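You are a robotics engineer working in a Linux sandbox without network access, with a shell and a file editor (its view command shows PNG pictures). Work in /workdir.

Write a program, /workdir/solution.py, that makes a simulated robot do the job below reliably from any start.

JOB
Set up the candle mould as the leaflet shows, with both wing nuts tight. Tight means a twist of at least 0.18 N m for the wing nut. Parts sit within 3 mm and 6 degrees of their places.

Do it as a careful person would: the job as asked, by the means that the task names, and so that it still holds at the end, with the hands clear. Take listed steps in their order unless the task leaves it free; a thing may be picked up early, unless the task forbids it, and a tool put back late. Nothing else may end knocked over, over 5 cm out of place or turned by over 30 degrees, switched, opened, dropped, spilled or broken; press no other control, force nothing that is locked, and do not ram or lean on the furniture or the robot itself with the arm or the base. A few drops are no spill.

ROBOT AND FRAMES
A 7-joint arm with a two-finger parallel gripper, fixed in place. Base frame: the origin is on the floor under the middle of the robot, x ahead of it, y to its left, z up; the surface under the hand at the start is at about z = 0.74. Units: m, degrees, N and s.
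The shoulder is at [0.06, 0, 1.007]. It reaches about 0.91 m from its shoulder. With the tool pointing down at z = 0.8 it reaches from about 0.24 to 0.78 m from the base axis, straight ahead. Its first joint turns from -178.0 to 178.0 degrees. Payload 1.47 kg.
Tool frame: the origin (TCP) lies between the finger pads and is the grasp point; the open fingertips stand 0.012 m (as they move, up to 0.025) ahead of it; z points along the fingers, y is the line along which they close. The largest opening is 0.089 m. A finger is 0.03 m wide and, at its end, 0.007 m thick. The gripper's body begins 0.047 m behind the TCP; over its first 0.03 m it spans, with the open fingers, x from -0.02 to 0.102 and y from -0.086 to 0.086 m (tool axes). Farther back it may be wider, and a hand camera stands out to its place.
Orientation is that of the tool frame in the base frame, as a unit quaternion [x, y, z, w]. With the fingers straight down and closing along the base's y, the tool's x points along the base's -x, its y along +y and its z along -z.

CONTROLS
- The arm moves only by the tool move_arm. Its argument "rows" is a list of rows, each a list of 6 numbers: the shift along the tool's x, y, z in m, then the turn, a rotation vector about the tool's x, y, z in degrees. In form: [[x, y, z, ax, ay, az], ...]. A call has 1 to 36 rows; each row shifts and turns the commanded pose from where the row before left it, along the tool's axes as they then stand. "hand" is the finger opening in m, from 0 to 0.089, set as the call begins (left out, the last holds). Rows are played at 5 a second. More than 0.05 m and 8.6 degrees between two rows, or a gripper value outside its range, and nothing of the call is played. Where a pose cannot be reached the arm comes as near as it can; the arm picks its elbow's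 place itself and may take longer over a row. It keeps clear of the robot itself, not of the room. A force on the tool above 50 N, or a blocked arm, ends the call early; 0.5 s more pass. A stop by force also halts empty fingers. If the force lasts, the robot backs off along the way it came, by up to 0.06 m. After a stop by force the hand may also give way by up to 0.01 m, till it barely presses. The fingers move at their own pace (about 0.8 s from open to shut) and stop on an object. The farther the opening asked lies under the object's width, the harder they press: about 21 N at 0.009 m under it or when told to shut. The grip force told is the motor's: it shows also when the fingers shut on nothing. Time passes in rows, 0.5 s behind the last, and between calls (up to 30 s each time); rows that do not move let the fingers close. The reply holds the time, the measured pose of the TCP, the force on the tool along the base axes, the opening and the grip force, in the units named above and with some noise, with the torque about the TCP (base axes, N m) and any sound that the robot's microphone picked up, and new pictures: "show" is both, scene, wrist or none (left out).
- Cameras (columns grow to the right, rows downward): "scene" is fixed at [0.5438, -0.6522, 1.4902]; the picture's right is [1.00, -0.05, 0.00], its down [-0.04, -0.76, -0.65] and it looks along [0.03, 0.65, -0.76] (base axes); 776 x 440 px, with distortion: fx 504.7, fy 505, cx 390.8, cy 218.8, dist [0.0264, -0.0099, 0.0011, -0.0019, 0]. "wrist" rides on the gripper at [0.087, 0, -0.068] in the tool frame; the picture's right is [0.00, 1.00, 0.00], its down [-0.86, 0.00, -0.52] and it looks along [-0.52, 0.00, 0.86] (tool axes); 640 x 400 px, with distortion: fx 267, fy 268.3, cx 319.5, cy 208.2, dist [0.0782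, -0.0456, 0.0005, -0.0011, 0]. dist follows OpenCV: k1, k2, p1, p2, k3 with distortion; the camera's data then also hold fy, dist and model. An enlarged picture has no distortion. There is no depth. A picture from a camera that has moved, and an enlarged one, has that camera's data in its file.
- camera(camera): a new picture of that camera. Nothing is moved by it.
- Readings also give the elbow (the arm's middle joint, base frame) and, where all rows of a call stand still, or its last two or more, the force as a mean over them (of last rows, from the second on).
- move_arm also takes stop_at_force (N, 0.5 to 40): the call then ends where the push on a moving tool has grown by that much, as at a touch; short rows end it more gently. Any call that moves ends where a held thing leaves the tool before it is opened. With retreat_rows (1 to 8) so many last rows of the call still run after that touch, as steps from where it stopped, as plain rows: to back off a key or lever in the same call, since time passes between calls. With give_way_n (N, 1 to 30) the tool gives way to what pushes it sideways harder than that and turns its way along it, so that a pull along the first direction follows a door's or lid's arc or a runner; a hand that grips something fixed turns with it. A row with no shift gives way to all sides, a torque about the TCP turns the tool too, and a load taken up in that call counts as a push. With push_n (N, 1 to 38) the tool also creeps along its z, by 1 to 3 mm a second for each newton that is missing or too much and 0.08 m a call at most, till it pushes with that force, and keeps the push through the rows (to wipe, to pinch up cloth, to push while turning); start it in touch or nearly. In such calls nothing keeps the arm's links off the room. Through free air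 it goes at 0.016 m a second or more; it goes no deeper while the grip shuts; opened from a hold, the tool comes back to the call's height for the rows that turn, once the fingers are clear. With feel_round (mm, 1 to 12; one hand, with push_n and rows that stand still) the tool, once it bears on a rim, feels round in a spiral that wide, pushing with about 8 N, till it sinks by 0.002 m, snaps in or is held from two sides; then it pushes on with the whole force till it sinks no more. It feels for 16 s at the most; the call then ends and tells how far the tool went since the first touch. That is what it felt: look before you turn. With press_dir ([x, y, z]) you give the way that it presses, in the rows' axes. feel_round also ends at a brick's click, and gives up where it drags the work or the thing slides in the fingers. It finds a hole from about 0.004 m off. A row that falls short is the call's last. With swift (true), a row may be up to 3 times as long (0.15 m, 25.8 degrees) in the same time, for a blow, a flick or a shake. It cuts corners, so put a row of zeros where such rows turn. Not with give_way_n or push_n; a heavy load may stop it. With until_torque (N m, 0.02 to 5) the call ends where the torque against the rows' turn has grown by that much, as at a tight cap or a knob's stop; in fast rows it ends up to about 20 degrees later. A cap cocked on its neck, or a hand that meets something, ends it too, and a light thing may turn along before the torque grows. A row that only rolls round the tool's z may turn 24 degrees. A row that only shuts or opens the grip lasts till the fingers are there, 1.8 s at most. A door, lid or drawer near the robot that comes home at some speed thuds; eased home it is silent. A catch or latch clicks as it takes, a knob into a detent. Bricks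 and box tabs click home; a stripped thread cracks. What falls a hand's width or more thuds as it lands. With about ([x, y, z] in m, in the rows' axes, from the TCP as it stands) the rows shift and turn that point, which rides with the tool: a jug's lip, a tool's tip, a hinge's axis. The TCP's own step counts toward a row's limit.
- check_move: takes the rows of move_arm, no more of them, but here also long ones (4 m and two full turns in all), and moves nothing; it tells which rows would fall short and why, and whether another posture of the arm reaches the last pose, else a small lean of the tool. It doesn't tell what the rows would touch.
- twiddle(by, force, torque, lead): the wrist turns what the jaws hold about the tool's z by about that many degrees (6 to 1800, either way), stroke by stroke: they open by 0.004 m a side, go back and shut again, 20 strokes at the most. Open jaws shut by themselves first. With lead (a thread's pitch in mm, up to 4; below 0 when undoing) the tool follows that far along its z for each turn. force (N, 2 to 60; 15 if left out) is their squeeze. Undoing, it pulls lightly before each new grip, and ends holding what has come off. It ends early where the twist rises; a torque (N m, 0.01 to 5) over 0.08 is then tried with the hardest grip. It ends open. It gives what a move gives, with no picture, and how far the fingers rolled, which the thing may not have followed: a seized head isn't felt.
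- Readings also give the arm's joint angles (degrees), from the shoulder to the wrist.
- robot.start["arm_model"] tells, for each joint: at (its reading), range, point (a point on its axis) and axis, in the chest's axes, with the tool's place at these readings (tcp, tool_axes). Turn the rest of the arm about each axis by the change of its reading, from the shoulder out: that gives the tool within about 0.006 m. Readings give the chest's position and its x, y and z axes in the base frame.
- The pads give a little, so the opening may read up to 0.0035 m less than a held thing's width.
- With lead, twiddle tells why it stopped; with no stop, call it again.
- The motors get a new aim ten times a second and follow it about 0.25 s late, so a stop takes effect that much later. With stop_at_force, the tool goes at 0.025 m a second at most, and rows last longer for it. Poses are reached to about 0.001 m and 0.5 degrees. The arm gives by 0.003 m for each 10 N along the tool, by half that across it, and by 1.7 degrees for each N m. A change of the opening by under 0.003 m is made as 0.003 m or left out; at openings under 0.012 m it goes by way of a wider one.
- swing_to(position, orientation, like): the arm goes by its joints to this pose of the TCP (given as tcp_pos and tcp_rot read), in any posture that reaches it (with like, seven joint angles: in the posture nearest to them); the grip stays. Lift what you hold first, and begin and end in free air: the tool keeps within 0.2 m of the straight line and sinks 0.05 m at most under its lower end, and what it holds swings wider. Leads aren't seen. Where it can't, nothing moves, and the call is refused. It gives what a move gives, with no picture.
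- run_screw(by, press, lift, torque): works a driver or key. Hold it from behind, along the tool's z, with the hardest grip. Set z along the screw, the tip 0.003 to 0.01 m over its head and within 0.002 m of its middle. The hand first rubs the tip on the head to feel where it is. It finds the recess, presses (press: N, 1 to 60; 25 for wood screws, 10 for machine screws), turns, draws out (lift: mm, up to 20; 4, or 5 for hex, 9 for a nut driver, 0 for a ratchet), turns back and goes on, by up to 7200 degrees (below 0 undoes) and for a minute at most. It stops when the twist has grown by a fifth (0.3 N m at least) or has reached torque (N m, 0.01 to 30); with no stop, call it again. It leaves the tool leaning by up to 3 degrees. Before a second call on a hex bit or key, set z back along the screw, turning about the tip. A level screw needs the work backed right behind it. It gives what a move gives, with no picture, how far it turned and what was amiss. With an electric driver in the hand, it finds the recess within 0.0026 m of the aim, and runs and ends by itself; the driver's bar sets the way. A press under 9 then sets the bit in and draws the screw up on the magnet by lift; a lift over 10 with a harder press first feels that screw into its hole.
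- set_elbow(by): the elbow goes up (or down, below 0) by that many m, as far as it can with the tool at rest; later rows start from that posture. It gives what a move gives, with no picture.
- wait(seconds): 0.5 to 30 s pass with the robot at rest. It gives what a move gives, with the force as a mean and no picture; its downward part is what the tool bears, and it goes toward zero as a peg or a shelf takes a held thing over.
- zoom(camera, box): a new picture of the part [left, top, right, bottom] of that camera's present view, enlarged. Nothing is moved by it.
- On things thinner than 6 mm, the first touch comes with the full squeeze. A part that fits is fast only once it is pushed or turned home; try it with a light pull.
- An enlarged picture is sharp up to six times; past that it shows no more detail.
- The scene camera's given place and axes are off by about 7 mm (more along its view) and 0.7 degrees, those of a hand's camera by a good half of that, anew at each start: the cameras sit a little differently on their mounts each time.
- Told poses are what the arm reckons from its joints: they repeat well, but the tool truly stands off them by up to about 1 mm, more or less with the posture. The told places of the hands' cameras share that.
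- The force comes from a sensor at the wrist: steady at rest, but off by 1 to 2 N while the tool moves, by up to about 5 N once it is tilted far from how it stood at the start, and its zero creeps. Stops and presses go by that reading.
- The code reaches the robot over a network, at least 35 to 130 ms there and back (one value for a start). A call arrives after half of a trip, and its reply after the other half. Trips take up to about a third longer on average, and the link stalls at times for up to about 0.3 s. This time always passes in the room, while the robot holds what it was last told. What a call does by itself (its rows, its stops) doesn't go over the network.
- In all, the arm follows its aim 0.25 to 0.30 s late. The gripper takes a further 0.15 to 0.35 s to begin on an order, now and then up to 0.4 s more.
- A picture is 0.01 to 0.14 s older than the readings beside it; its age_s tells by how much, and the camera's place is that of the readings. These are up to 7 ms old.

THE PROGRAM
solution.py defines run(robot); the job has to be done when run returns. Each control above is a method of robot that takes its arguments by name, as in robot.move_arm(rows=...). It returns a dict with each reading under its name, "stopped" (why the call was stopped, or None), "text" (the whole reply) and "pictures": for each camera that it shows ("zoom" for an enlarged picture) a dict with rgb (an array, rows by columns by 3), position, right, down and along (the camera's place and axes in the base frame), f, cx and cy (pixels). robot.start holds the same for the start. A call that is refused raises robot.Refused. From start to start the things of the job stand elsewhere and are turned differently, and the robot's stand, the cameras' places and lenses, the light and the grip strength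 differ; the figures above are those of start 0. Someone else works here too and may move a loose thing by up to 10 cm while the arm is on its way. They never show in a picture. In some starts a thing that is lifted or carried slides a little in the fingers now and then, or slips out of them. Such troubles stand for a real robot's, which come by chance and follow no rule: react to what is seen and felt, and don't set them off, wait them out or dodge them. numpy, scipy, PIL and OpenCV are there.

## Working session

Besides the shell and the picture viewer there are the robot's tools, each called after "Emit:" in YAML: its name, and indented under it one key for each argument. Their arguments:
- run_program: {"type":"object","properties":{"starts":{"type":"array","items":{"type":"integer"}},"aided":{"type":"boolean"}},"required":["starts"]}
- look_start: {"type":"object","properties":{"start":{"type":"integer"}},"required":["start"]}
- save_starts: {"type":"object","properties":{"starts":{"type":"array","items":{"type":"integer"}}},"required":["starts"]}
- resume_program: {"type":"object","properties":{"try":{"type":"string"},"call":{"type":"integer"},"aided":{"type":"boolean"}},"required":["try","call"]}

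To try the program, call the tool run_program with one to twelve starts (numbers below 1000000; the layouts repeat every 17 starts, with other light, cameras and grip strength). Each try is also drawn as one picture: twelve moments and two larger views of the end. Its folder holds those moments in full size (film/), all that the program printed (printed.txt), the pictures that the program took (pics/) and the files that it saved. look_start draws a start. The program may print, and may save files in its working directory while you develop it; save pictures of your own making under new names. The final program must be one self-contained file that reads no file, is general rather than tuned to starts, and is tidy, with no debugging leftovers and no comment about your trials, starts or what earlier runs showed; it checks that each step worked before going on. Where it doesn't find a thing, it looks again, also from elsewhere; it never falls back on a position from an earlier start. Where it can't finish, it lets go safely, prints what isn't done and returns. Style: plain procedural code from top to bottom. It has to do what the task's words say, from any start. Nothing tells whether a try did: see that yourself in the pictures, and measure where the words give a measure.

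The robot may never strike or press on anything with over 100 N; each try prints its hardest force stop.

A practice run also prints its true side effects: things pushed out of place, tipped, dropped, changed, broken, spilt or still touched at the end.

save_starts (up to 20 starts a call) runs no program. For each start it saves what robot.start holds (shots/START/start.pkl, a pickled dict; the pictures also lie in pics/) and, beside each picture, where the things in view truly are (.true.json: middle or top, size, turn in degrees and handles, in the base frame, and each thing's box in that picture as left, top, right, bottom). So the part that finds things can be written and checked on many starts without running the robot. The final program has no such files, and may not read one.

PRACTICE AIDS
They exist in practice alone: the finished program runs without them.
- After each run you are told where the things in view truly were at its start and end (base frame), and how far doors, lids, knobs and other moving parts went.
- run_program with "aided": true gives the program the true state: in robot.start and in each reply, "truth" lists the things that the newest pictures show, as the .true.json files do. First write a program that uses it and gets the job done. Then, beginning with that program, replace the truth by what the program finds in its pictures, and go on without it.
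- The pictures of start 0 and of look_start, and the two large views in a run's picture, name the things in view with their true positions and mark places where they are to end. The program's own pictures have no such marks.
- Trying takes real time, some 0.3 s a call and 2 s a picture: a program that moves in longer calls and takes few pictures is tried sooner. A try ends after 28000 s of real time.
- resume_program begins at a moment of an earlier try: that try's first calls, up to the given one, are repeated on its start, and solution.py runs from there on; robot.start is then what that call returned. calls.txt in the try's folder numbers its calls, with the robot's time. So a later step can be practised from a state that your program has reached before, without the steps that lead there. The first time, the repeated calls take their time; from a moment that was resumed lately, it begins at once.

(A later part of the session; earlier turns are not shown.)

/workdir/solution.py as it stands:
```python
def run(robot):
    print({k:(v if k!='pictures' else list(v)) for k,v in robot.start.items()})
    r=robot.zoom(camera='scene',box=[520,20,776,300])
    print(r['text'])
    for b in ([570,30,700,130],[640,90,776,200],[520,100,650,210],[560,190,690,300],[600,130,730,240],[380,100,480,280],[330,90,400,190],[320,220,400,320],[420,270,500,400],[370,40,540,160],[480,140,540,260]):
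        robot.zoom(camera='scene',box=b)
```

View /workdir/runs/002_start0/pics/001_zoom.png

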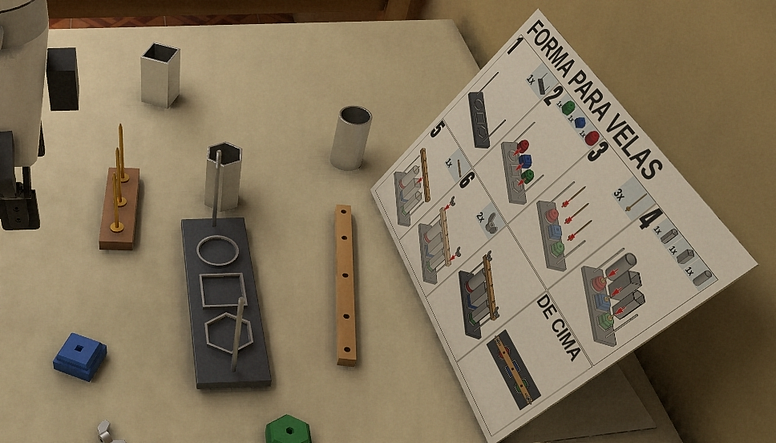

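View /workdir/runs/002_start0/pics/007_zoom.png

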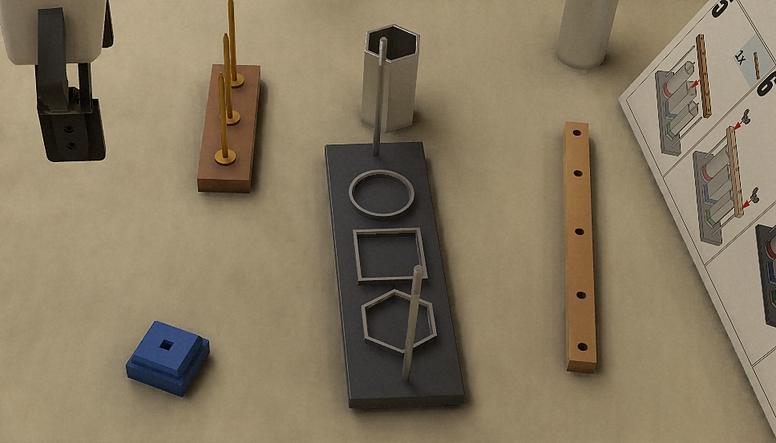

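```bash
cd /workdir; cat > sheet.py <<'E'
import pickle,cv2,numpy as np,json
ims=[];ws=[]
for s in range(17):
    d=pickle.load(open(f'shots/{s}/start.pkl','rb'))
    a=d['pictures']['scene']['rgb'][:,:,::-1].copy();cv2.putText(a,str(s),(10,30),0,1,(0,255,255),2);ims.append(a)
    a=d['pictures']['wrist']['rgb'][:,:,::-1].copy();cv2.putText(a,str(s),(10,30),0,1,(0,255,255),2);ws.append(a)
    print(s,d['tcp_pos'],d['tcp_rot'],d['chest position'],d['pictures']['scene']['position'],a.shape,ims[-1].shape)
ims.append(ims[0]*0)
for k in range(3):
    cv2.imwrite(f'pics/sheet{k}.png',np.vstack([np.hstack(ims[k*6+2*i:k*6+2*i+2]) for i in range(3)]))
print(d['pictures']['scene'].keys())
for s in range(17):
    T={}
    for c in ('scene','wrist'):
        for t in json.load(open(f'shots/{s}/pics/000_{c}.true.json'))['things']:
            T[(t['name'],tuple(t['centre']))]=t
    print('--',s)
    for k in sorted(T): t=T[k];print('  ',t['name'],t['centre'],t['size'],t['yaw'],t['tilt'],t['foot_top_z'])
E
python3 sheet.py
```

```text
0 [0.4522, -0.1008, 1.0284] [0.0, 1.0, 0.001, 0.0] [-0.0001, -0.0001, 1.0072] [ 0.5438 -0.6522  1.4902] (400, 640, 3) (440, 776, 3)
1 [0.5216, -0.0193, 1.0292] [-0.001, 1.0, 0.0, 0.0] [-0.0001, -0.0001, 1.0069] [ 0.4431 -0.6242  1.6216] (400, 640, 3) (440, 776, 3)
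2 [0.4023, -0.3511, 1.0493] [0.0, 1.0, 0.0, 0.0] [0.0001, 0.0001, 1.007] [-0.0139  0.6011  1.9449] (400, 640, 3) (440, 776, 3)
3 [0.4307, -0.2539, 1.0122] [-0.001, 1.0, 0.0, 0.0] [0.0001, 0.0001, 1.007] [0.3234 0.4415 1.661 ] (400, 640, 3) (440, 776, 3)
4 [0.4532, -0.187, 1.0747] [0.0, 1.0, 0.0, 0.0] [-0.0, 0.0, 1.007] [0.2485 0.6442 1.5199] (400, 640, 3) (440, 776, 3)
5 [0.3973, 0.1631, 1.0359] [-0.001, 1.0, 0.0, 0.001] [-0.0001, 0.0003, 1.0071] [ 0.2975 -0.7458  1.471 ] (400, 640, 3) (440, 776, 3)
6 [0.4602, -0.0518, 1.0143] [-0.001, 1.0, -0.001, 0.0] [0.0, 0.0, 1.0069] [0.178  0.924  1.8399] (400, 640, 3) (440, 776, 3)
7 [0.3602, -0.34, 1.0668] [0.0, 1.0, 0.0, 0.0] [0.0002, 0.0, 1.0069] [ 0.2896 -0.7711  1.5578] (400, 640, 3) (440, 776, 3)
8 [0.3841, -0.2288, 1.0705] [0.0, 1.0, 0.0, 0.0] [0.0001, 0.0001, 1.0069] [0.1917 1.1436 1.7098] (400, 640, 3) (440, 776, 3)
9 [0.4337, -0.1774, 1.0742] [0.0, 1.0, -0.002, 0.0] [0.0001, 0.0001, 1.0069] [0.1189 1.2206 1.9961] (400, 640, 3) (440, 776, 3)
10 [0.4479, 0.291, 1.0422] [0.001, 1.0, 0.0, 0.0] [0.0, -0.0, 1.0069] [ 0.2496 -0.6279  1.3823] (400, 640, 3) (440, 776, 3)
11 [0.4427, 0.1345, 0.9954] [0.0, 1.0, 0.0, 0.0] [-0.0, 0.0002, 1.007] [ 0.1712 -0.7257  1.3878] (400, 640, 3) (440, 776, 3)
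12 [0.4484, -0.1987, 1.0566] [-0.001, 1.0, 0.0, 0.001] [-0.0001, -0.0001, 1.0072] [0.1752 0.6935 1.457 ] (400, 640, 3) (440, 776, 3)
13 [0.4569, -0.0738, 1.0136] [-0.001, 1.0, 0.001, 0.0] [0.0001, 0.0001, 1.0068] [0.2718 1.1225 1.5432] (400, 640, 3) (440, 776, 3)
14 [0.3788, -0.098, 1.0837] [0.002, 1.0, 0.001, 0.0] [0.0001, -0.0001, 1.007] [0.4477 0.6259 1.5055] (400, 640, 3) (440, 776, 3)
15 [0.4014, 0.227, 1.0477] [0.0, 1.0, 0.0, 0.0] [-0.0001, 0.0, 1.0069] [ 0.4735 -0.514   1.6064] (400, 640, 3) (440, 776, 3)
16 [0.4601, -0.052, 1.0412] [-0.003, 1.0, -0.001, -0.001] [-0.0002, 0.0002, 1.0071] [0.1019 0.9352 1.7411] (400, 640, 3) (440, 776, 3)
dict_keys(['position', 'right', 'down', 'along', 'f', 'cx', 'cy', 'fy', 'dist', 'model', 'age_s', 'rgb'])
-- 0
   mould base [0.655, 0.0, 0.81] [0.27, 0.085, 0.139] -90.0 0 [0.74, 0.879]
   pin block [0.531, 0.17, 0.748] [0.15, 0.044, 0.016] -95.0 0 [0.74, 0.756]
   round mould tube [0.863, 0.264, 0.78] [0.045, 0.045, 0.08] -135.0 0 [0.74, 0.82]
   round seal [0.644, -0.338, 0.752] [0.045, 0.045, 0.025] -49.0 0 [0.74, 0.765]
   six-sided mould tube [0.673, 0.188, 0.78] [0.053, 0.046, 0.08] 22.0 0 [0.74, 0.82]
   six-sided seal [0.705, -0.207, 0.752] [0.053, 0.046, 0.025] 88.0 0 [0.74, 0.765]
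   square mould tube [0.599, 0.434, 0.78] [0.046, 0.046, 0.08] 152.0 0 [0.74, 0.82]
   square seal [0.481, -0.086, 0.752] [0.046, 0.046, 0.025] -27.0 0 [0.74, 0.765]
   wick bridge [0.812, 0.023, 0.747] [0.266, 0.02, 0.014] -100.0 0 [0.74, 0.754]
   wick pin [0.527, 0.12, 0.797] [0.018, 0.018, 0.106] 85.0 0 [0.744, 0.85]
   wick pin [0.531, 0.17, 0.797] [0.018, 0.018, 0.106] 85.0 0 [0.744, 0.85]
   wick pin [0.536, 0.219, 0.797] [0.018, 0.018, 0.106] 85.0 0 [0.744, 0.85]
   wing nut [0.514, -0.195, 0.748] [0.04, 0.016, 0.02] 124.0 90 [0.74, 0.756]
   wing nut [0.551, -0.304, 0.748] [0.04, 0.016, 0.02] 125.0 90 [0.74, 0.756]
-- 1
   mould base [0.605, 0.0, 0.81] [0.27, 0.085, 0.139] -90.0 0 [0.74, 0.879]
   pin block [0.474, 0.23, 0.748] [0.15, 0.044, 0.016] -79.0 0 [0.74, 0.756]
   round mould tube [0.768, 0.309, 0.78] [0.045, 0.045, 0.08] 49.0 0 [0.74, 0.82]
   round seal [0.603, -0.346, 0.752] [0.045, 0.045, 0.025] 78.0 0 [0.74, 0.765]
   six-sided mould tube [0.429, 0.028, 0.78] [0.053, 0.046, 0.08] -117.0 0 [0.74, 0.82]
   six-sided seal [0.68, -0.21, 0.752] [0.053, 0.046, 0.025] 33.0 0 [0.74, 0.765]
   square mould tube [0.655, 0.232, 0.78] [0.046, 0.046, 0.08] -143.0 0 [0.74, 0.82]
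   square seal [0.705, -0.014, 0.752] [0.046, 0.046, 0.025] -145.0 0 [0.74, 0.765]
   wick bridge [0.784, -0.008, 0.747] [0.266, 0.02, 0.014] 96.0 0 [0.74, 0.754]
   wick pin [0.465, 0.279, 0.797] [0.018, 0.018, 0.106] 101.0 0 [0.744, 0.85]
   wick pin [0.474, 0.23, 0.797] [0.018, 0.018, 0.106] 101.0 0 [0.744, 0.85]
   wick pin [0.484, 0.181, 0.797] [0.018, 0.018, 0.106] 101.0 0 [0.744, 0.85]
   wing nut [0.476, -0.126, 0.748] [0.04, 0.016, 0.02] -33.0 90 [0.74, 0.756]
   wing nut [0.631, -0.483, 0.748] [0.04, 0.016, 0.02] 148.0 90 [0.74, 0.756]
-- 2
   round mould tube [0.825, 0.422, 0.78] [0.045, 0.045, 0.08] 16.0 0 [0.74, 0.82]
   round seal [0.66, -0.233, 0.752] [0.045, 0.045, 0.025] -150.0 0 [0.74, 0.765]
   six-sided mould tube [0.686, 0.5, 0.78] [0.053, 0.046, 0.08] -7.0 0 [0.74, 0.82]
   six-sided seal [0.749, -0.189, 0.752] [0.053, 0.046, 0.025] 31.0 0 [0.74, 0.765]
   square mould tube [0.626, 0.333, 0.78] [0.046, 0.046, 0.08] -46.0 0 [0.74, 0.82]
   square seal [0.456, -0.044, 0.752] [0.046, 0.046, 0.025] 117.0 0 [0.74, 0.765]
   wick bridge [0.725, -0.001, 0.747] [0.266, 0.02, 0.014] 102.0 0 [0.74, 0.754]
   wick pin [0.501, 0.265, 0.797] [0.018, 0.018, 0.106] 68.0 0 [0.744, 0.85]
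   wick pin [0.52, 0.311, 0.797] [0.018, 0.018, 0.106] 68.0 0 [0.744, 0.85]
   wick pin [0.539, 0.357, 0.797] [0.018, 0.018, 0.106] 68.0 0 [0.744, 0.85]
   wing nut [0.556, -0.122, 0.748] [0.04, 0.016, 0.02] -150.0 90 [0.74, 0.756]
   wing nut [0.593, -0.313, 0.748] [0.04, 0.016, 0.02] 15.0 90 [0.74, 0.756]
-- 3
   mould base [0.605, -0.05, 0.81] [0.27, 0.085, 0.139] -90.0 0 [0.74, 0.879]
   round mould tube [0.759, 0.243, 0.78] [0.045, 0.045, 0.08] 103.0 0 [0.74, 0.82]
   round seal [0.733, -0.488, 0.752] [0.045, 0.045, 0.025] 70.0 0 [0.74, 0.765]
   six-sided mould tube [0.382, 0.113, 0.78] [0.053, 0.046, 0.08] 99.0 0 [0.74, 0.82]
   six-sided seal [0.586, -0.301, 0.752] [0.053, 0.046, 0.025] -52.0 0 [0.74, 0.765]
   square mould tube [0.626, 0.312, 0.78] [0.046, 0.046, 0.08] -147.0 0 [0.74, 0.82]
   square seal [0.717, -0.268, 0.752] [0.046, 0.046, 0.025] 108.0 0 [0.74, 0.765]
   wick bridge [0.529, 0.017, 0.747] [0.266, 0.02, 0.014] -89.0 0 [0.74, 0.754]
   wick pin [0.675, 0.137, 0.797] [0.018, 0.018, 0.106] 88.0 0 [0.744, 0.85]
   wick pin [0.677, 0.187, 0.797] [0.018, 0.018, 0.106] 88.0 0 [0.744, 0.85]
   wick pin [0.678, 0.237, 0.797] [0.018, 0.018, 0.106] 88.0 0 [0.744, 0.85]
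   wing nut [0.521, -0.388, 0.748] [0.04, 0.016, 0.02] 79.0 90 [0.74, 0.756]
   wing nut [0.776, -0.065, 0.748] [0.04, 0.016, 0.02] -71.0 90 [0.74, 0.756]
-- 4
   mould base [0.605, 0.05, 0.81] [0.27, 0.085, 0.139] -90.0 0 [0.74, 0.879]
   round mould tube [0.532, 0.248, 0.78] [0.045, 0.045, 0.08] 70.0 0 [0.74, 0.82]
   round seal [0.44, -0.236, 0.752] [0.045, 0.045, 0.025] -113.0 0 [0.74, 0.765]
   six-sided mould tube [0.748, 0.174, 0.78] [0.053, 0.046, 0.08] -177.0 0 [0.74, 0.82]
   six-sided seal [0.755, -0.416, 0.752] [0.053, 0.046, 0.025] 28.0 0 [0.74, 0.765]
   square mould tube [0.405, 0.252, 0.78] [0.046, 0.046, 0.08] 11.0 0 [0.74, 0.82]
   square seal [0.533, -0.359, 0.752] [0.046, 0.046, 0.025] -99.0 0 [0.74, 0.765]
   wick bridge [0.746, -0.169, 0.747] [0.266, 0.02, 0.014] -100.0 0 [0.74, 0.754]
   wick pin [0.611, 0.335, 0.797] [0.018, 0.018, 0.106] 119.0 0 [0.744, 0.85]
   wick pin [0.636, 0.292, 0.797] [0.018, 0.018, 0.106] 119.0 0 [0.744, 0.85]
   wick pin [0.661, 0.248, 0.797] [0.018, 0.018, 0.106] 119.0 0 [0.744, 0.85]
   wing nut [0.669, -0.229, 0.748] [0.04, 0.016, 0.02] -115.0 90 [0.74, 0.756]
   wing nut [0.751, 0.071, 0.748] [0.04, 0.016, 0.02] -175.0 90 [0.74, 0.756]
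-- 5
   mould base [0.605, -0.05, 0.81] [0.27, 0.085, 0.139] -90.0 0 [0.74, 0.879]
   pin block [0.474, 0.211, 0.748] [0.15, 0.044, 0.016] -66.0 0 [0.74, 0.756]
   round mould tube [0.755, 0.113, 0.78] [0.045, 0.045, 0.08] 118.0 0 [0.74, 0.82]
   round seal [0.692, -0.303, 0.752] [0.045, 0.045, 0.025] 72.0 0 [0.74, 0.765]
   six-sided mould tube [0.709, -0.138, 0.78] [0.053, 0.046, 0.08] 70.0 0 [0.74, 0.82]
   six-sided seal [0.499, -0.134, 0.752] [0.053, 0.046, 0.025] 174.0 0 [0.74, 0.765]
   square mould tube [0.736, 0.263, 0.78] [0.046, 0.046, 0.08] -39.0 0 [0.74, 0.82]
   square seal [0.592, -0.465, 0.752] [0.046, 0.046, 0.025] -159.0 0 [0.74, 0.765]
   wick bridge [0.807, -0.174, 0.747] [0.266, 0.02, 0.014] -87.0 0 [0.74, 0.754]
   wick pin [0.454, 0.257, 0.797] [0.018, 0.018, 0.106] 114.0 0 [0.744, 0.85]
   wick pin [0.474, 0.211, 0.797] [0.018, 0.018, 0.106] 114.0 0 [0.744, 0.85]
   wick pin [0.494, 0.165, 0.797] [0.018, 0.018, 0.106] 114.0 0 [0.744, 0.85]
   wing nut [0.492, -0.276, 0.748] [0.04, 0.016, 0.02] 138.0 90 [0.74, 0.756]
   wing nut [0.621, -0.248, 0.748] [0.04, 0.016, 0.02] -152.0 90 [0.74, 0.756]
-- 6
   mould base [0.605, 0.2, 0.81] [0.27, 0.085, 0.139] -90.0 0 [0.74, 0.879]
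   round mould tube [0.664, 0.526, 0.78] [0.045, 0.045, 0.08] -20.0 0 [0.74, 0.82]
   round seal [0.553, -0.018, 0.752] [0.045, 0.045, 0.025] -138.0 0 [0.74, 0.765]
   six-sided mould tube [0.69, 0.305, 0.78] [0.053, 0.046, 0.08] -83.0 0 [0.74, 0.82]
   six-sided seal [0.863, -0.015, 0.752] [0.053, 0.046, 0.025] 176.0 0 [0.74, 0.765]
   square mould tube [0.437, 0.561, 0.78] [0.046, 0.046, 0.08] -54.0 0 [0.74, 0.82]
   square seal [0.727, 0.063, 0.752] [0.046, 0.046, 0.025] 97.0 0 [0.74, 0.765]
   wick bridge [0.485, 0.194, 0.747] [0.266, 0.02, 0.014] 106.0 0 [0.74, 0.754]
   wick pin [0.473, 0.473, 0.797] [0.018, 0.018, 0.106] 127.0 0 [0.744, 0.85]
   wick pin [0.503, 0.432, 0.797] [0.018, 0.018, 0.106] 127.0 0 [0.744, 0.85]
   wick pin [0.533, 0.392, 0.797] [0.018, 0.018, 0.106] 127.0 0 [0.744, 0.85]
   wing nut [0.487, -0.186, 0.748] [0.04, 0.016, 0.02] -175.0 90 [0.74, 0.756]
   wing nut [0.753, -0.107, 0.748] [0.04, 0.016, 0.02] -136.0 90 [0.74, 0.756]
-- 7
   mould base [0.605, -0.2, 0.81] [0.27, 0.085, 0.139] -90.0 0 [0.74, 0.879]
   round mould tube [0.9, 0.179, 0.78] [0.045, 0.045, 0.08] 52.0 0 [0.74, 0.82]
   round seal [0.758, -0.444, 0.752] [0.045, 0.045, 0.025] -170.0 0 [0.74, 0.765]
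   six-sided mould tube [0.591, 0.255, 0.78] [0.053, 0.046, 0.08] 127.0 0 [0.74, 0.82]
   six-sided seal [0.41, -0.445, 0.752] [0.053, 0.046, 0.025] 10.0 0 [0.74, 0.765]
   square mould tube [0.669, 0.145, 0.78] [0.046, 0.046, 0.08] 100.0 0 [0.74, 0.82]
   square seal [0.711, -0.293, 0.752] [0.046, 0.046, 0.025] -1.0 0 [0.74, 0.765]
   wick bridge [0.759, 0.065, 0.747] [0.266, 0.02, 0.014] 99.0 0 [0.74, 0.754]
   wick pin [0.557, -0.016, 0.797] [0.018, 0.018, 0.106] 79.0 0 [0.744, 0.85]
   wick pin [0.566, 0.034, 0.797] [0.018, 0.018, 0.106] 79.0 0 [0.744, 0.85]
   wick pin [0.575, 0.083, 0.797] [0.018, 0.018, 0.106] 79.0 0 [0.744, 0.85]
   wing nut [0.497, -0.156, 0.748] [0.04, 0.016, 0.02] -23.0 90 [0.74, 0.756]
   wing nut [0.722, -0.163, 0.748] [0.04, 0.016, 0.02] -8.0 90 [0.74, 0.756]
-- 8
   round mould tube [0.443, 0.6, 0.78] [0.045, 0.045, 0.08] 23.0 0 [0.74, 0.82]
   round seal [0.688, -0.065, 0.752] [0.045, 0.045, 0.025] -103.0 0 [0.74, 0.765]
   six-sided mould tube [0.404, 0.251, 0.78] [0.053, 0.046, 0.08] 124.0 0 [0.74, 0.82]
   six-sided seal [0.589, -0.19, 0.752] [0.053, 0.046, 0.025] 170.0 0 [0.74, 0.765]
   square mould tube [0.664, 0.499, 0.78] [0.046, 0.046, 0.08] -123.0 0 [0.74, 0.82]
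   square seal [0.775, -0.003, 0.752] [0.046, 0.046, 0.025] 87.0 0 [0.74, 0.765]
   wick bridge [0.761, 0.248, 0.747] [0.266, 0.02, 0.014] 123.0 0 [0.74, 0.754]
   wick pin [0.494, 0.508, 0.797] [0.018, 0.018, 0.106] 117.0 0 [0.744, 0.85]
   wick pin [0.517, 0.463, 0.797] [0.018, 0.018, 0.106] 117.0 0 [0.744, 0.85]
   wick pin [0.539, 0.419, 0.797] [0.018, 0.018, 0.106] 117.0 0 [0.744, 0.85]
   wing nut [0.497, 0.092, 0.748] [0.04, 0.016, 0.02] -58.0 90 [0.74, 0.756]
   wing nut [0.561, 0.005, 0.748] [0.04, 0.016, 0.02] -115.0 90 [0.74, 0.756]
-- 9
   mould base [0.605, 0.0, 0.81] [0.27, 0.085, 0.139] -90.0 0 [0.74, 0.879]
   round mould tube [0.86, 0.285, 0.78] [0.045, 0.045, 0.08] -125.0 0 [0.74, 0.82]
   round seal [0.605, -0.363, 0.752] [0.045, 0.045, 0.025] -160.0 0 [0.74, 0.765]
   six-sided mould tube [0.417, 0.115, 0.78] [0.053, 0.046, 0.08] 143.0 0 [0.74, 0.82]
   six-sided seal [0.731, -0.142, 0.752] [0.053, 0.046, 0.025] -126.0 0 [0.74, 0.765]
   square mould tube [0.632, 0.436, 0.78] [0.046, 0.046, 0.08] 44.0 0 [0.74, 0.82]
   square seal [0.48, -0.039, 0.752] [0.046, 0.046, 0.025] 75.0 0 [0.74, 0.765]
   wick bridge [0.715, 0.177, 0.747] [0.266, 0.02, 0.014] 84.0 0 [0.74, 0.754]
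   wick pin [0.597, 0.213, 0.797] [0.018, 0.018, 0.106] 65.0 0 [0.744, 0.85]
   wick pin [0.619, 0.258, 0.797] [0.018, 0.018, 0.106] 65.0 0 [0.744, 0.85]
   wick pin [0.64, 0.304, 0.797] [0.018, 0.018, 0.106] 65.0 0 [0.744, 0.85]
   wing nut [0.497, -0.197, 0.748] [0.04, 0.016, 0.02] -102.0 90 [0.74, 0.756]
   wing nut [0.569, -0.18, 0.748] [0.04, 0.016, 0.02] 101.0 90 [0.74, 0.756]
-- 10
   mould base [0.605, 0.05, 0.81] [0.27, 0.085, 0.139] -90.0 0 [0.74, 0.879]
   pin block [0.566, 0.327, 0.748] [0.15, 0.044, 0.016] -66.0 0 [0.74, 0.756]
   round mould tube [0.691, 0.397, 0.78] [0.045, 0.045, 0.08] 61.0 0 [0.74, 0.82]
   round seal [0.609, -0.274, 0.752] [0.045, 0.045, 0.025] -108.0 0 [0.74, 0.765]
   six-sided mould tube [0.873, 0.354, 0.78] [0.053, 0.046, 0.08] 171.0 0 [0.74, 0.82]
   six-sided seal [0.717, -0.191, 0.752] [0.053, 0.046, 0.025] -37.0 0 [0.74, 0.765]
   square mould tube [0.448, 0.114, 0.78] [0.046, 0.046, 0.08] -16.0 0 [0.74, 0.82]
   square seal [0.489, -0.196, 0.752] [0.046, 0.046, 0.025] -123.0 0 [0.74, 0.765]
   wick bridge [0.736, 0.005, 0.747] [0.266, 0.02, 0.014] 78.0 0 [0.74, 0.754]
   wick pin [0.546, 0.373, 0.797] [0.018, 0.018, 0.106] 114.0 0 [0.744, 0.85]
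   wick pin [0.566, 0.327, 0.797] [0.018, 0.018, 0.106] 114.0 0 [0.744, 0.85]
   wick pin [0.586, 0.282, 0.797] [0.018, 0.018, 0.106] 114.0 0 [0.744, 0.85]
   wing nut [0.478, 0.047, 0.748] [0.04, 0.016, 0.02] 111.0 90 [0.74, 0.756]
   wing nut [0.509, -0.117, 0.748] [0.04, 0.016, 0.02] -35.0 90 [0.74, 0.756]
-- 11
   mould base [0.605, 0.0, 0.81] [0.27, 0.085, 0.139] -90.0 0 [0.74, 0.879]
   pin block [0.577, 0.246, 0.748] [0.15, 0.044, 0.016] -57.0 0 [0.74, 0.756]
   round mould tube [0.738, 0.256, 0.78] [0.045, 0.045, 0.08] -22.0 0 [0.74, 0.82]
   round seal [0.608, -0.394, 0.752] [0.045, 0.045, 0.025] -19.0 0 [0.74, 0.765]
   six-sided mould tube [0.851, 0.288, 0.78] [0.053, 0.046, 0.08] 123.0 0 [0.74, 0.82]
   six-sided seal [0.402, -0.264, 0.752] [0.053, 0.046, 0.025] -93.0 0 [0.74, 0.765]
   square mould tube [0.68, 0.349, 0.78] [0.046, 0.046, 0.08] -16.0 0 [0.74, 0.82]
   square seal [0.707, -0.144, 0.752] [0.046, 0.046, 0.025] 41.0 0 [0.74, 0.765]
   wick bridge [0.727, 0.041, 0.747] [0.266, 0.02, 0.014] -80.0 0 [0.74, 0.754]
   wick pin [0.55, 0.287, 0.797] [0.018, 0.018, 0.106] 123.0 0 [0.744, 0.85]
   wick pin [0.577, 0.246, 0.797] [0.018, 0.018, 0.106] 123.0 0 [0.744, 0.85]
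   wick pin [0.605, 0.204, 0.797] [0.018, 0.018, 0.106] 123.0 0 [0.744, 0.85]
   wing nut [0.488, -0.114, 0.748] [0.04, 0.016, 0.02] -26.0 90 [0.74, 0.756]
   wing nut [0.596, -0.203, 0.748] [0.04, 0.016, 0.02] -84.0 90 [0.74, 0.756]
-- 12
   round mould tube [0.789, 0.08, 0.78] [0.045, 0.045, 0.08] 107.0 0 [0.74, 0.82]
   round seal [0.584, -0.136, 0.752] [0.045, 0.045, 0.025] -123.0 0 [0.74, 0.765]
   six-sided mould tube [0.461, 0.218, 0.78] [0.053, 0.046, 0.08] -121.0 0 [0.74, 0.82]
   six-sided seal [0.735, -0.127, 0.752] [0.053, 0.046, 0.025] -58.0 0 [0.74, 0.765]
   square mould tube [0.534, 0.427, 0.78] [0.046, 0.046, 0.08] 0.0 0 [0.74, 0.82]
   square seal [0.661, -0.01, 0.752] [0.046, 0.046, 0.025] -12.0 0 [0.74, 0.765]
   wick bridge [0.696, 0.233, 0.747] [0.266, 0.02, 0.014] -80.0 0 [0.74, 0.754]
   wick pin [0.63, 0.426, 0.797] [0.018, 0.018, 0.106] 85.0 0 [0.744, 0.85]
   wick pin [0.634, 0.476, 0.797] [0.018, 0.018, 0.106] 85.0 0 [0.744, 0.85]
   wick pin [0.638, 0.525, 0.797] [0.018, 0.018, 0.106] 85.0 0 [0.744, 0.85]
   wing nut [0.417, 0.146, 0.748] [0.04, 0.016, 0.02] -154.0 90 [0.74, 0.756]
   wing nut [0.426, -0.002, 0.748] [0.04, 0.016, 0.02] -42.0 90 [0.74, 0.756]
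-- 13
   mould base [0.605, 0.1, 0.81] [0.27, 0.085, 0.139] -90.0 0 [0.74, 0.879]
   round mould tube [0.764, 0.312, 0.78] [0.045, 0.045, 0.08] -8.0 0 [0.74, 0.82]
   round seal [0.624, -0.34, 0.752] [0.045, 0.045, 0.025] -105.0 0 [0.74, 0.765]
   six-sided mould tube [0.744, 0.133, 0.78] [0.053, 0.046, 0.08] 8.0 0 [0.74, 0.82]
   six-sided seal [0.481, 0.056, 0.752] [0.053, 0.046, 0.025] -7.0 0 [0.74, 0.765]
   square mould tube [0.819, 0.418, 0.78] [0.046, 0.046, 0.08] 26.0 0 [0.74, 0.82]
   square seal [0.509, 0.135, 0.752] [0.046, 0.046, 0.025] -47.0 0 [0.74, 0.765]
   wick bridge [0.753, -0.109, 0.747] [0.266, 0.02, 0.014] 58.0 0 [0.74, 0.754]
   wick pin [0.547, 0.324, 0.797] [0.018, 0.018, 0.106] 82.0 0 [0.744, 0.85]
   wick pin [0.554, 0.373, 0.797] [0.018, 0.018, 0.106] 82.0 0 [0.744, 0.85]
   wick pin [0.561, 0.423, 0.797] [0.018, 0.018, 0.106] 82.0 0 [0.744, 0.85]
   wing nut [0.476, -0.091, 0.748] [0.04, 0.016, 0.02] 137.0 90 [0.74, 0.756]
   wing nut [0.599, -0.166, 0.748] [0.04, 0.016, 0.02] 40.0 90 [0.74, 0.756]
-- 14
   mould base [0.605, -0.05, 0.81] [0.27, 0.085, 0.139] -90.0 0 [0.74, 0.879]
   pin block [0.473, 0.152, 0.748] [0.15, 0.044, 0.016] -119.0 0 [0.74, 0.756]
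   round mould tube [0.655, 0.342, 0.78] [0.045, 0.045, 0.08] 164.0 0 [0.74, 0.82]
   round seal [0.58, -0.3, 0.752] [0.045, 0.045, 0.025] -164.0 0 [0.74, 0.765]
   six-sided mould tube [0.662, 0.189, 0.78] [0.053, 0.046, 0.08] -120.0 0 [0.74, 0.82]
   six-sided seal [0.661, -0.261, 0.752] [0.053, 0.046, 0.025] 36.0 0 [0.74, 0.765]
   square mould tube [0.572, 0.183, 0.78] [0.046, 0.046, 0.08] -168.0 0 [0.74, 0.82]
   square seal [0.489, 0.01, 0.752] [0.046, 0.046, 0.025] -18.0 0 [0.74, 0.765]
   wick bridge [0.716, -0.048, 0.747] [0.266, 0.02, 0.014] -98.0 0 [0.74, 0.754]
   wick pin [0.449, 0.108, 0.797] [0.018, 0.018, 0.106] 61.0 0 [0.744, 0.85]
   wick pin [0.473, 0.152, 0.797] [0.018, 0.018, 0.106] 61.0 0 [0.744, 0.85]
   wick pin [0.497, 0.195, 0.797] [0.018, 0.018, 0.106] 61.0 0 [0.744, 0.85]
   wing nut [0.367, -0.275, 0.748] [0.04, 0.016, 0.02] -18.0 90 [0.74, 0.756]
   wing nut [0.491, -0.46, 0.748] [0.04, 0.016, 0.02] -151.0 90 [0.74, 0.756]
-- 15
   mould base [0.605, 0.05, 0.81] [0.27, 0.085, 0.139] -90.0 0 [0.74, 0.879]
   pin block [0.601, 0.288, 0.748] [0.15, 0.044, 0.016] -68.0 0 [0.74, 0.756]
   round mould tube [0.501, 0.32, 0.78] [0.045, 0.045, 0.08] 92.0 0 [0.74, 0.82]
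   round seal [0.642, -0.325, 0.752] [0.045, 0.045, 0.025] -39.0 0 [0.74, 0.765]
   six-sided mould tube [0.723, 0.187, 0.78] [0.053, 0.046, 0.08] 94.0 0 [0.74, 0.82]
   six-sided seal [0.504, -0.144, 0.752] [0.053, 0.046, 0.025] -169.0 0 [0.74, 0.765]
   square mould tube [0.437, 0.208, 0.78] [0.046, 0.046, 0.08] 29.0 0 [0.74, 0.82]
   square seal [0.461, 0.001, 0.752] [0.046, 0.046, 0.025] 13.0 0 [0.74, 0.765]
   wick bridge [0.728, -0.01, 0.747] [0.266, 0.02, 0.014] -89.0 0 [0.74, 0.754]
   wick pin [0.582, 0.335, 0.797] [0.018, 0.018, 0.106] 112.0 0 [0.744, 0.85]
   wick pin [0.601, 0.288, 0.797] [0.018, 0.018, 0.106] 112.0 0 [0.744, 0.85]
   wick pin [0.62, 0.242, 0.797] [0.018, 0.018, 0.106] 112.0 0 [0.744, 0.85]
   wing nut [0.605, -0.246, 0.748] [0.04, 0.016, 0.02] 45.0 90 [0.74, 0.756]
   wing nut [0.799, -0.071, 0.748] [0.04, 0.016, 0.02] -49.0 90 [0.74, 0.756]
-- 16
   mould base [0.605, 0.05, 0.81] [0.27, 0.085, 0.139] -90.0 0 [0.74, 0.879]
   round mould tube [0.782, 0.379, 0.78] [0.045, 0.045, 0.08] 99.0 0 [0.74, 0.82]
   round seal [0.764, -0.012, 0.752] [0.045, 0.045, 0.025] 136.0 0 [0.74, 0.765]
   six-sided mould tube [0.759, 0.2, 0.78] [0.053, 0.046, 0.08] -38.0 0 [0.74, 0.82]
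   six-sided seal [0.661, -0.148, 0.752] [0.053, 0.046, 0.025] -79.0 0 [0.74, 0.765]
   square mould tube [0.572, 0.476, 0.78] [0.046, 0.046, 0.08] 104.0 0 [0.74, 0.82]
   square seal [0.636, -0.338, 0.752] [0.046, 0.046, 0.025] -86.0 0 [0.74, 0.765]
   wick bridge [0.48, 0.103, 0.747] [0.266, 0.02, 0.014] 100.0 0 [0.74, 0.754]
   wick pin [0.583, 0.254, 0.797] [0.018, 0.018, 0.106] 73.0 0 [0.744, 0.85]
   wick pin [0.598, 0.302, 0.797] [0.018, 0.018, 0.106] 73.0 0 [0.744, 0.85]
   wick pin [0.612, 0.35, 0.797] [0.018, 0.018, 0.106] 73.0 0 [0.744, 0.85]
   wing nut [0.549, -0.121, 0.748] [0.04, 0.016, 0.02] -151.0 90 [0.74, 0.756]
   wing nut [0.712, -0.225, 0.748] [0.04, 0.016, 0.02] -110.0 90 [0.74, 0.756]
```

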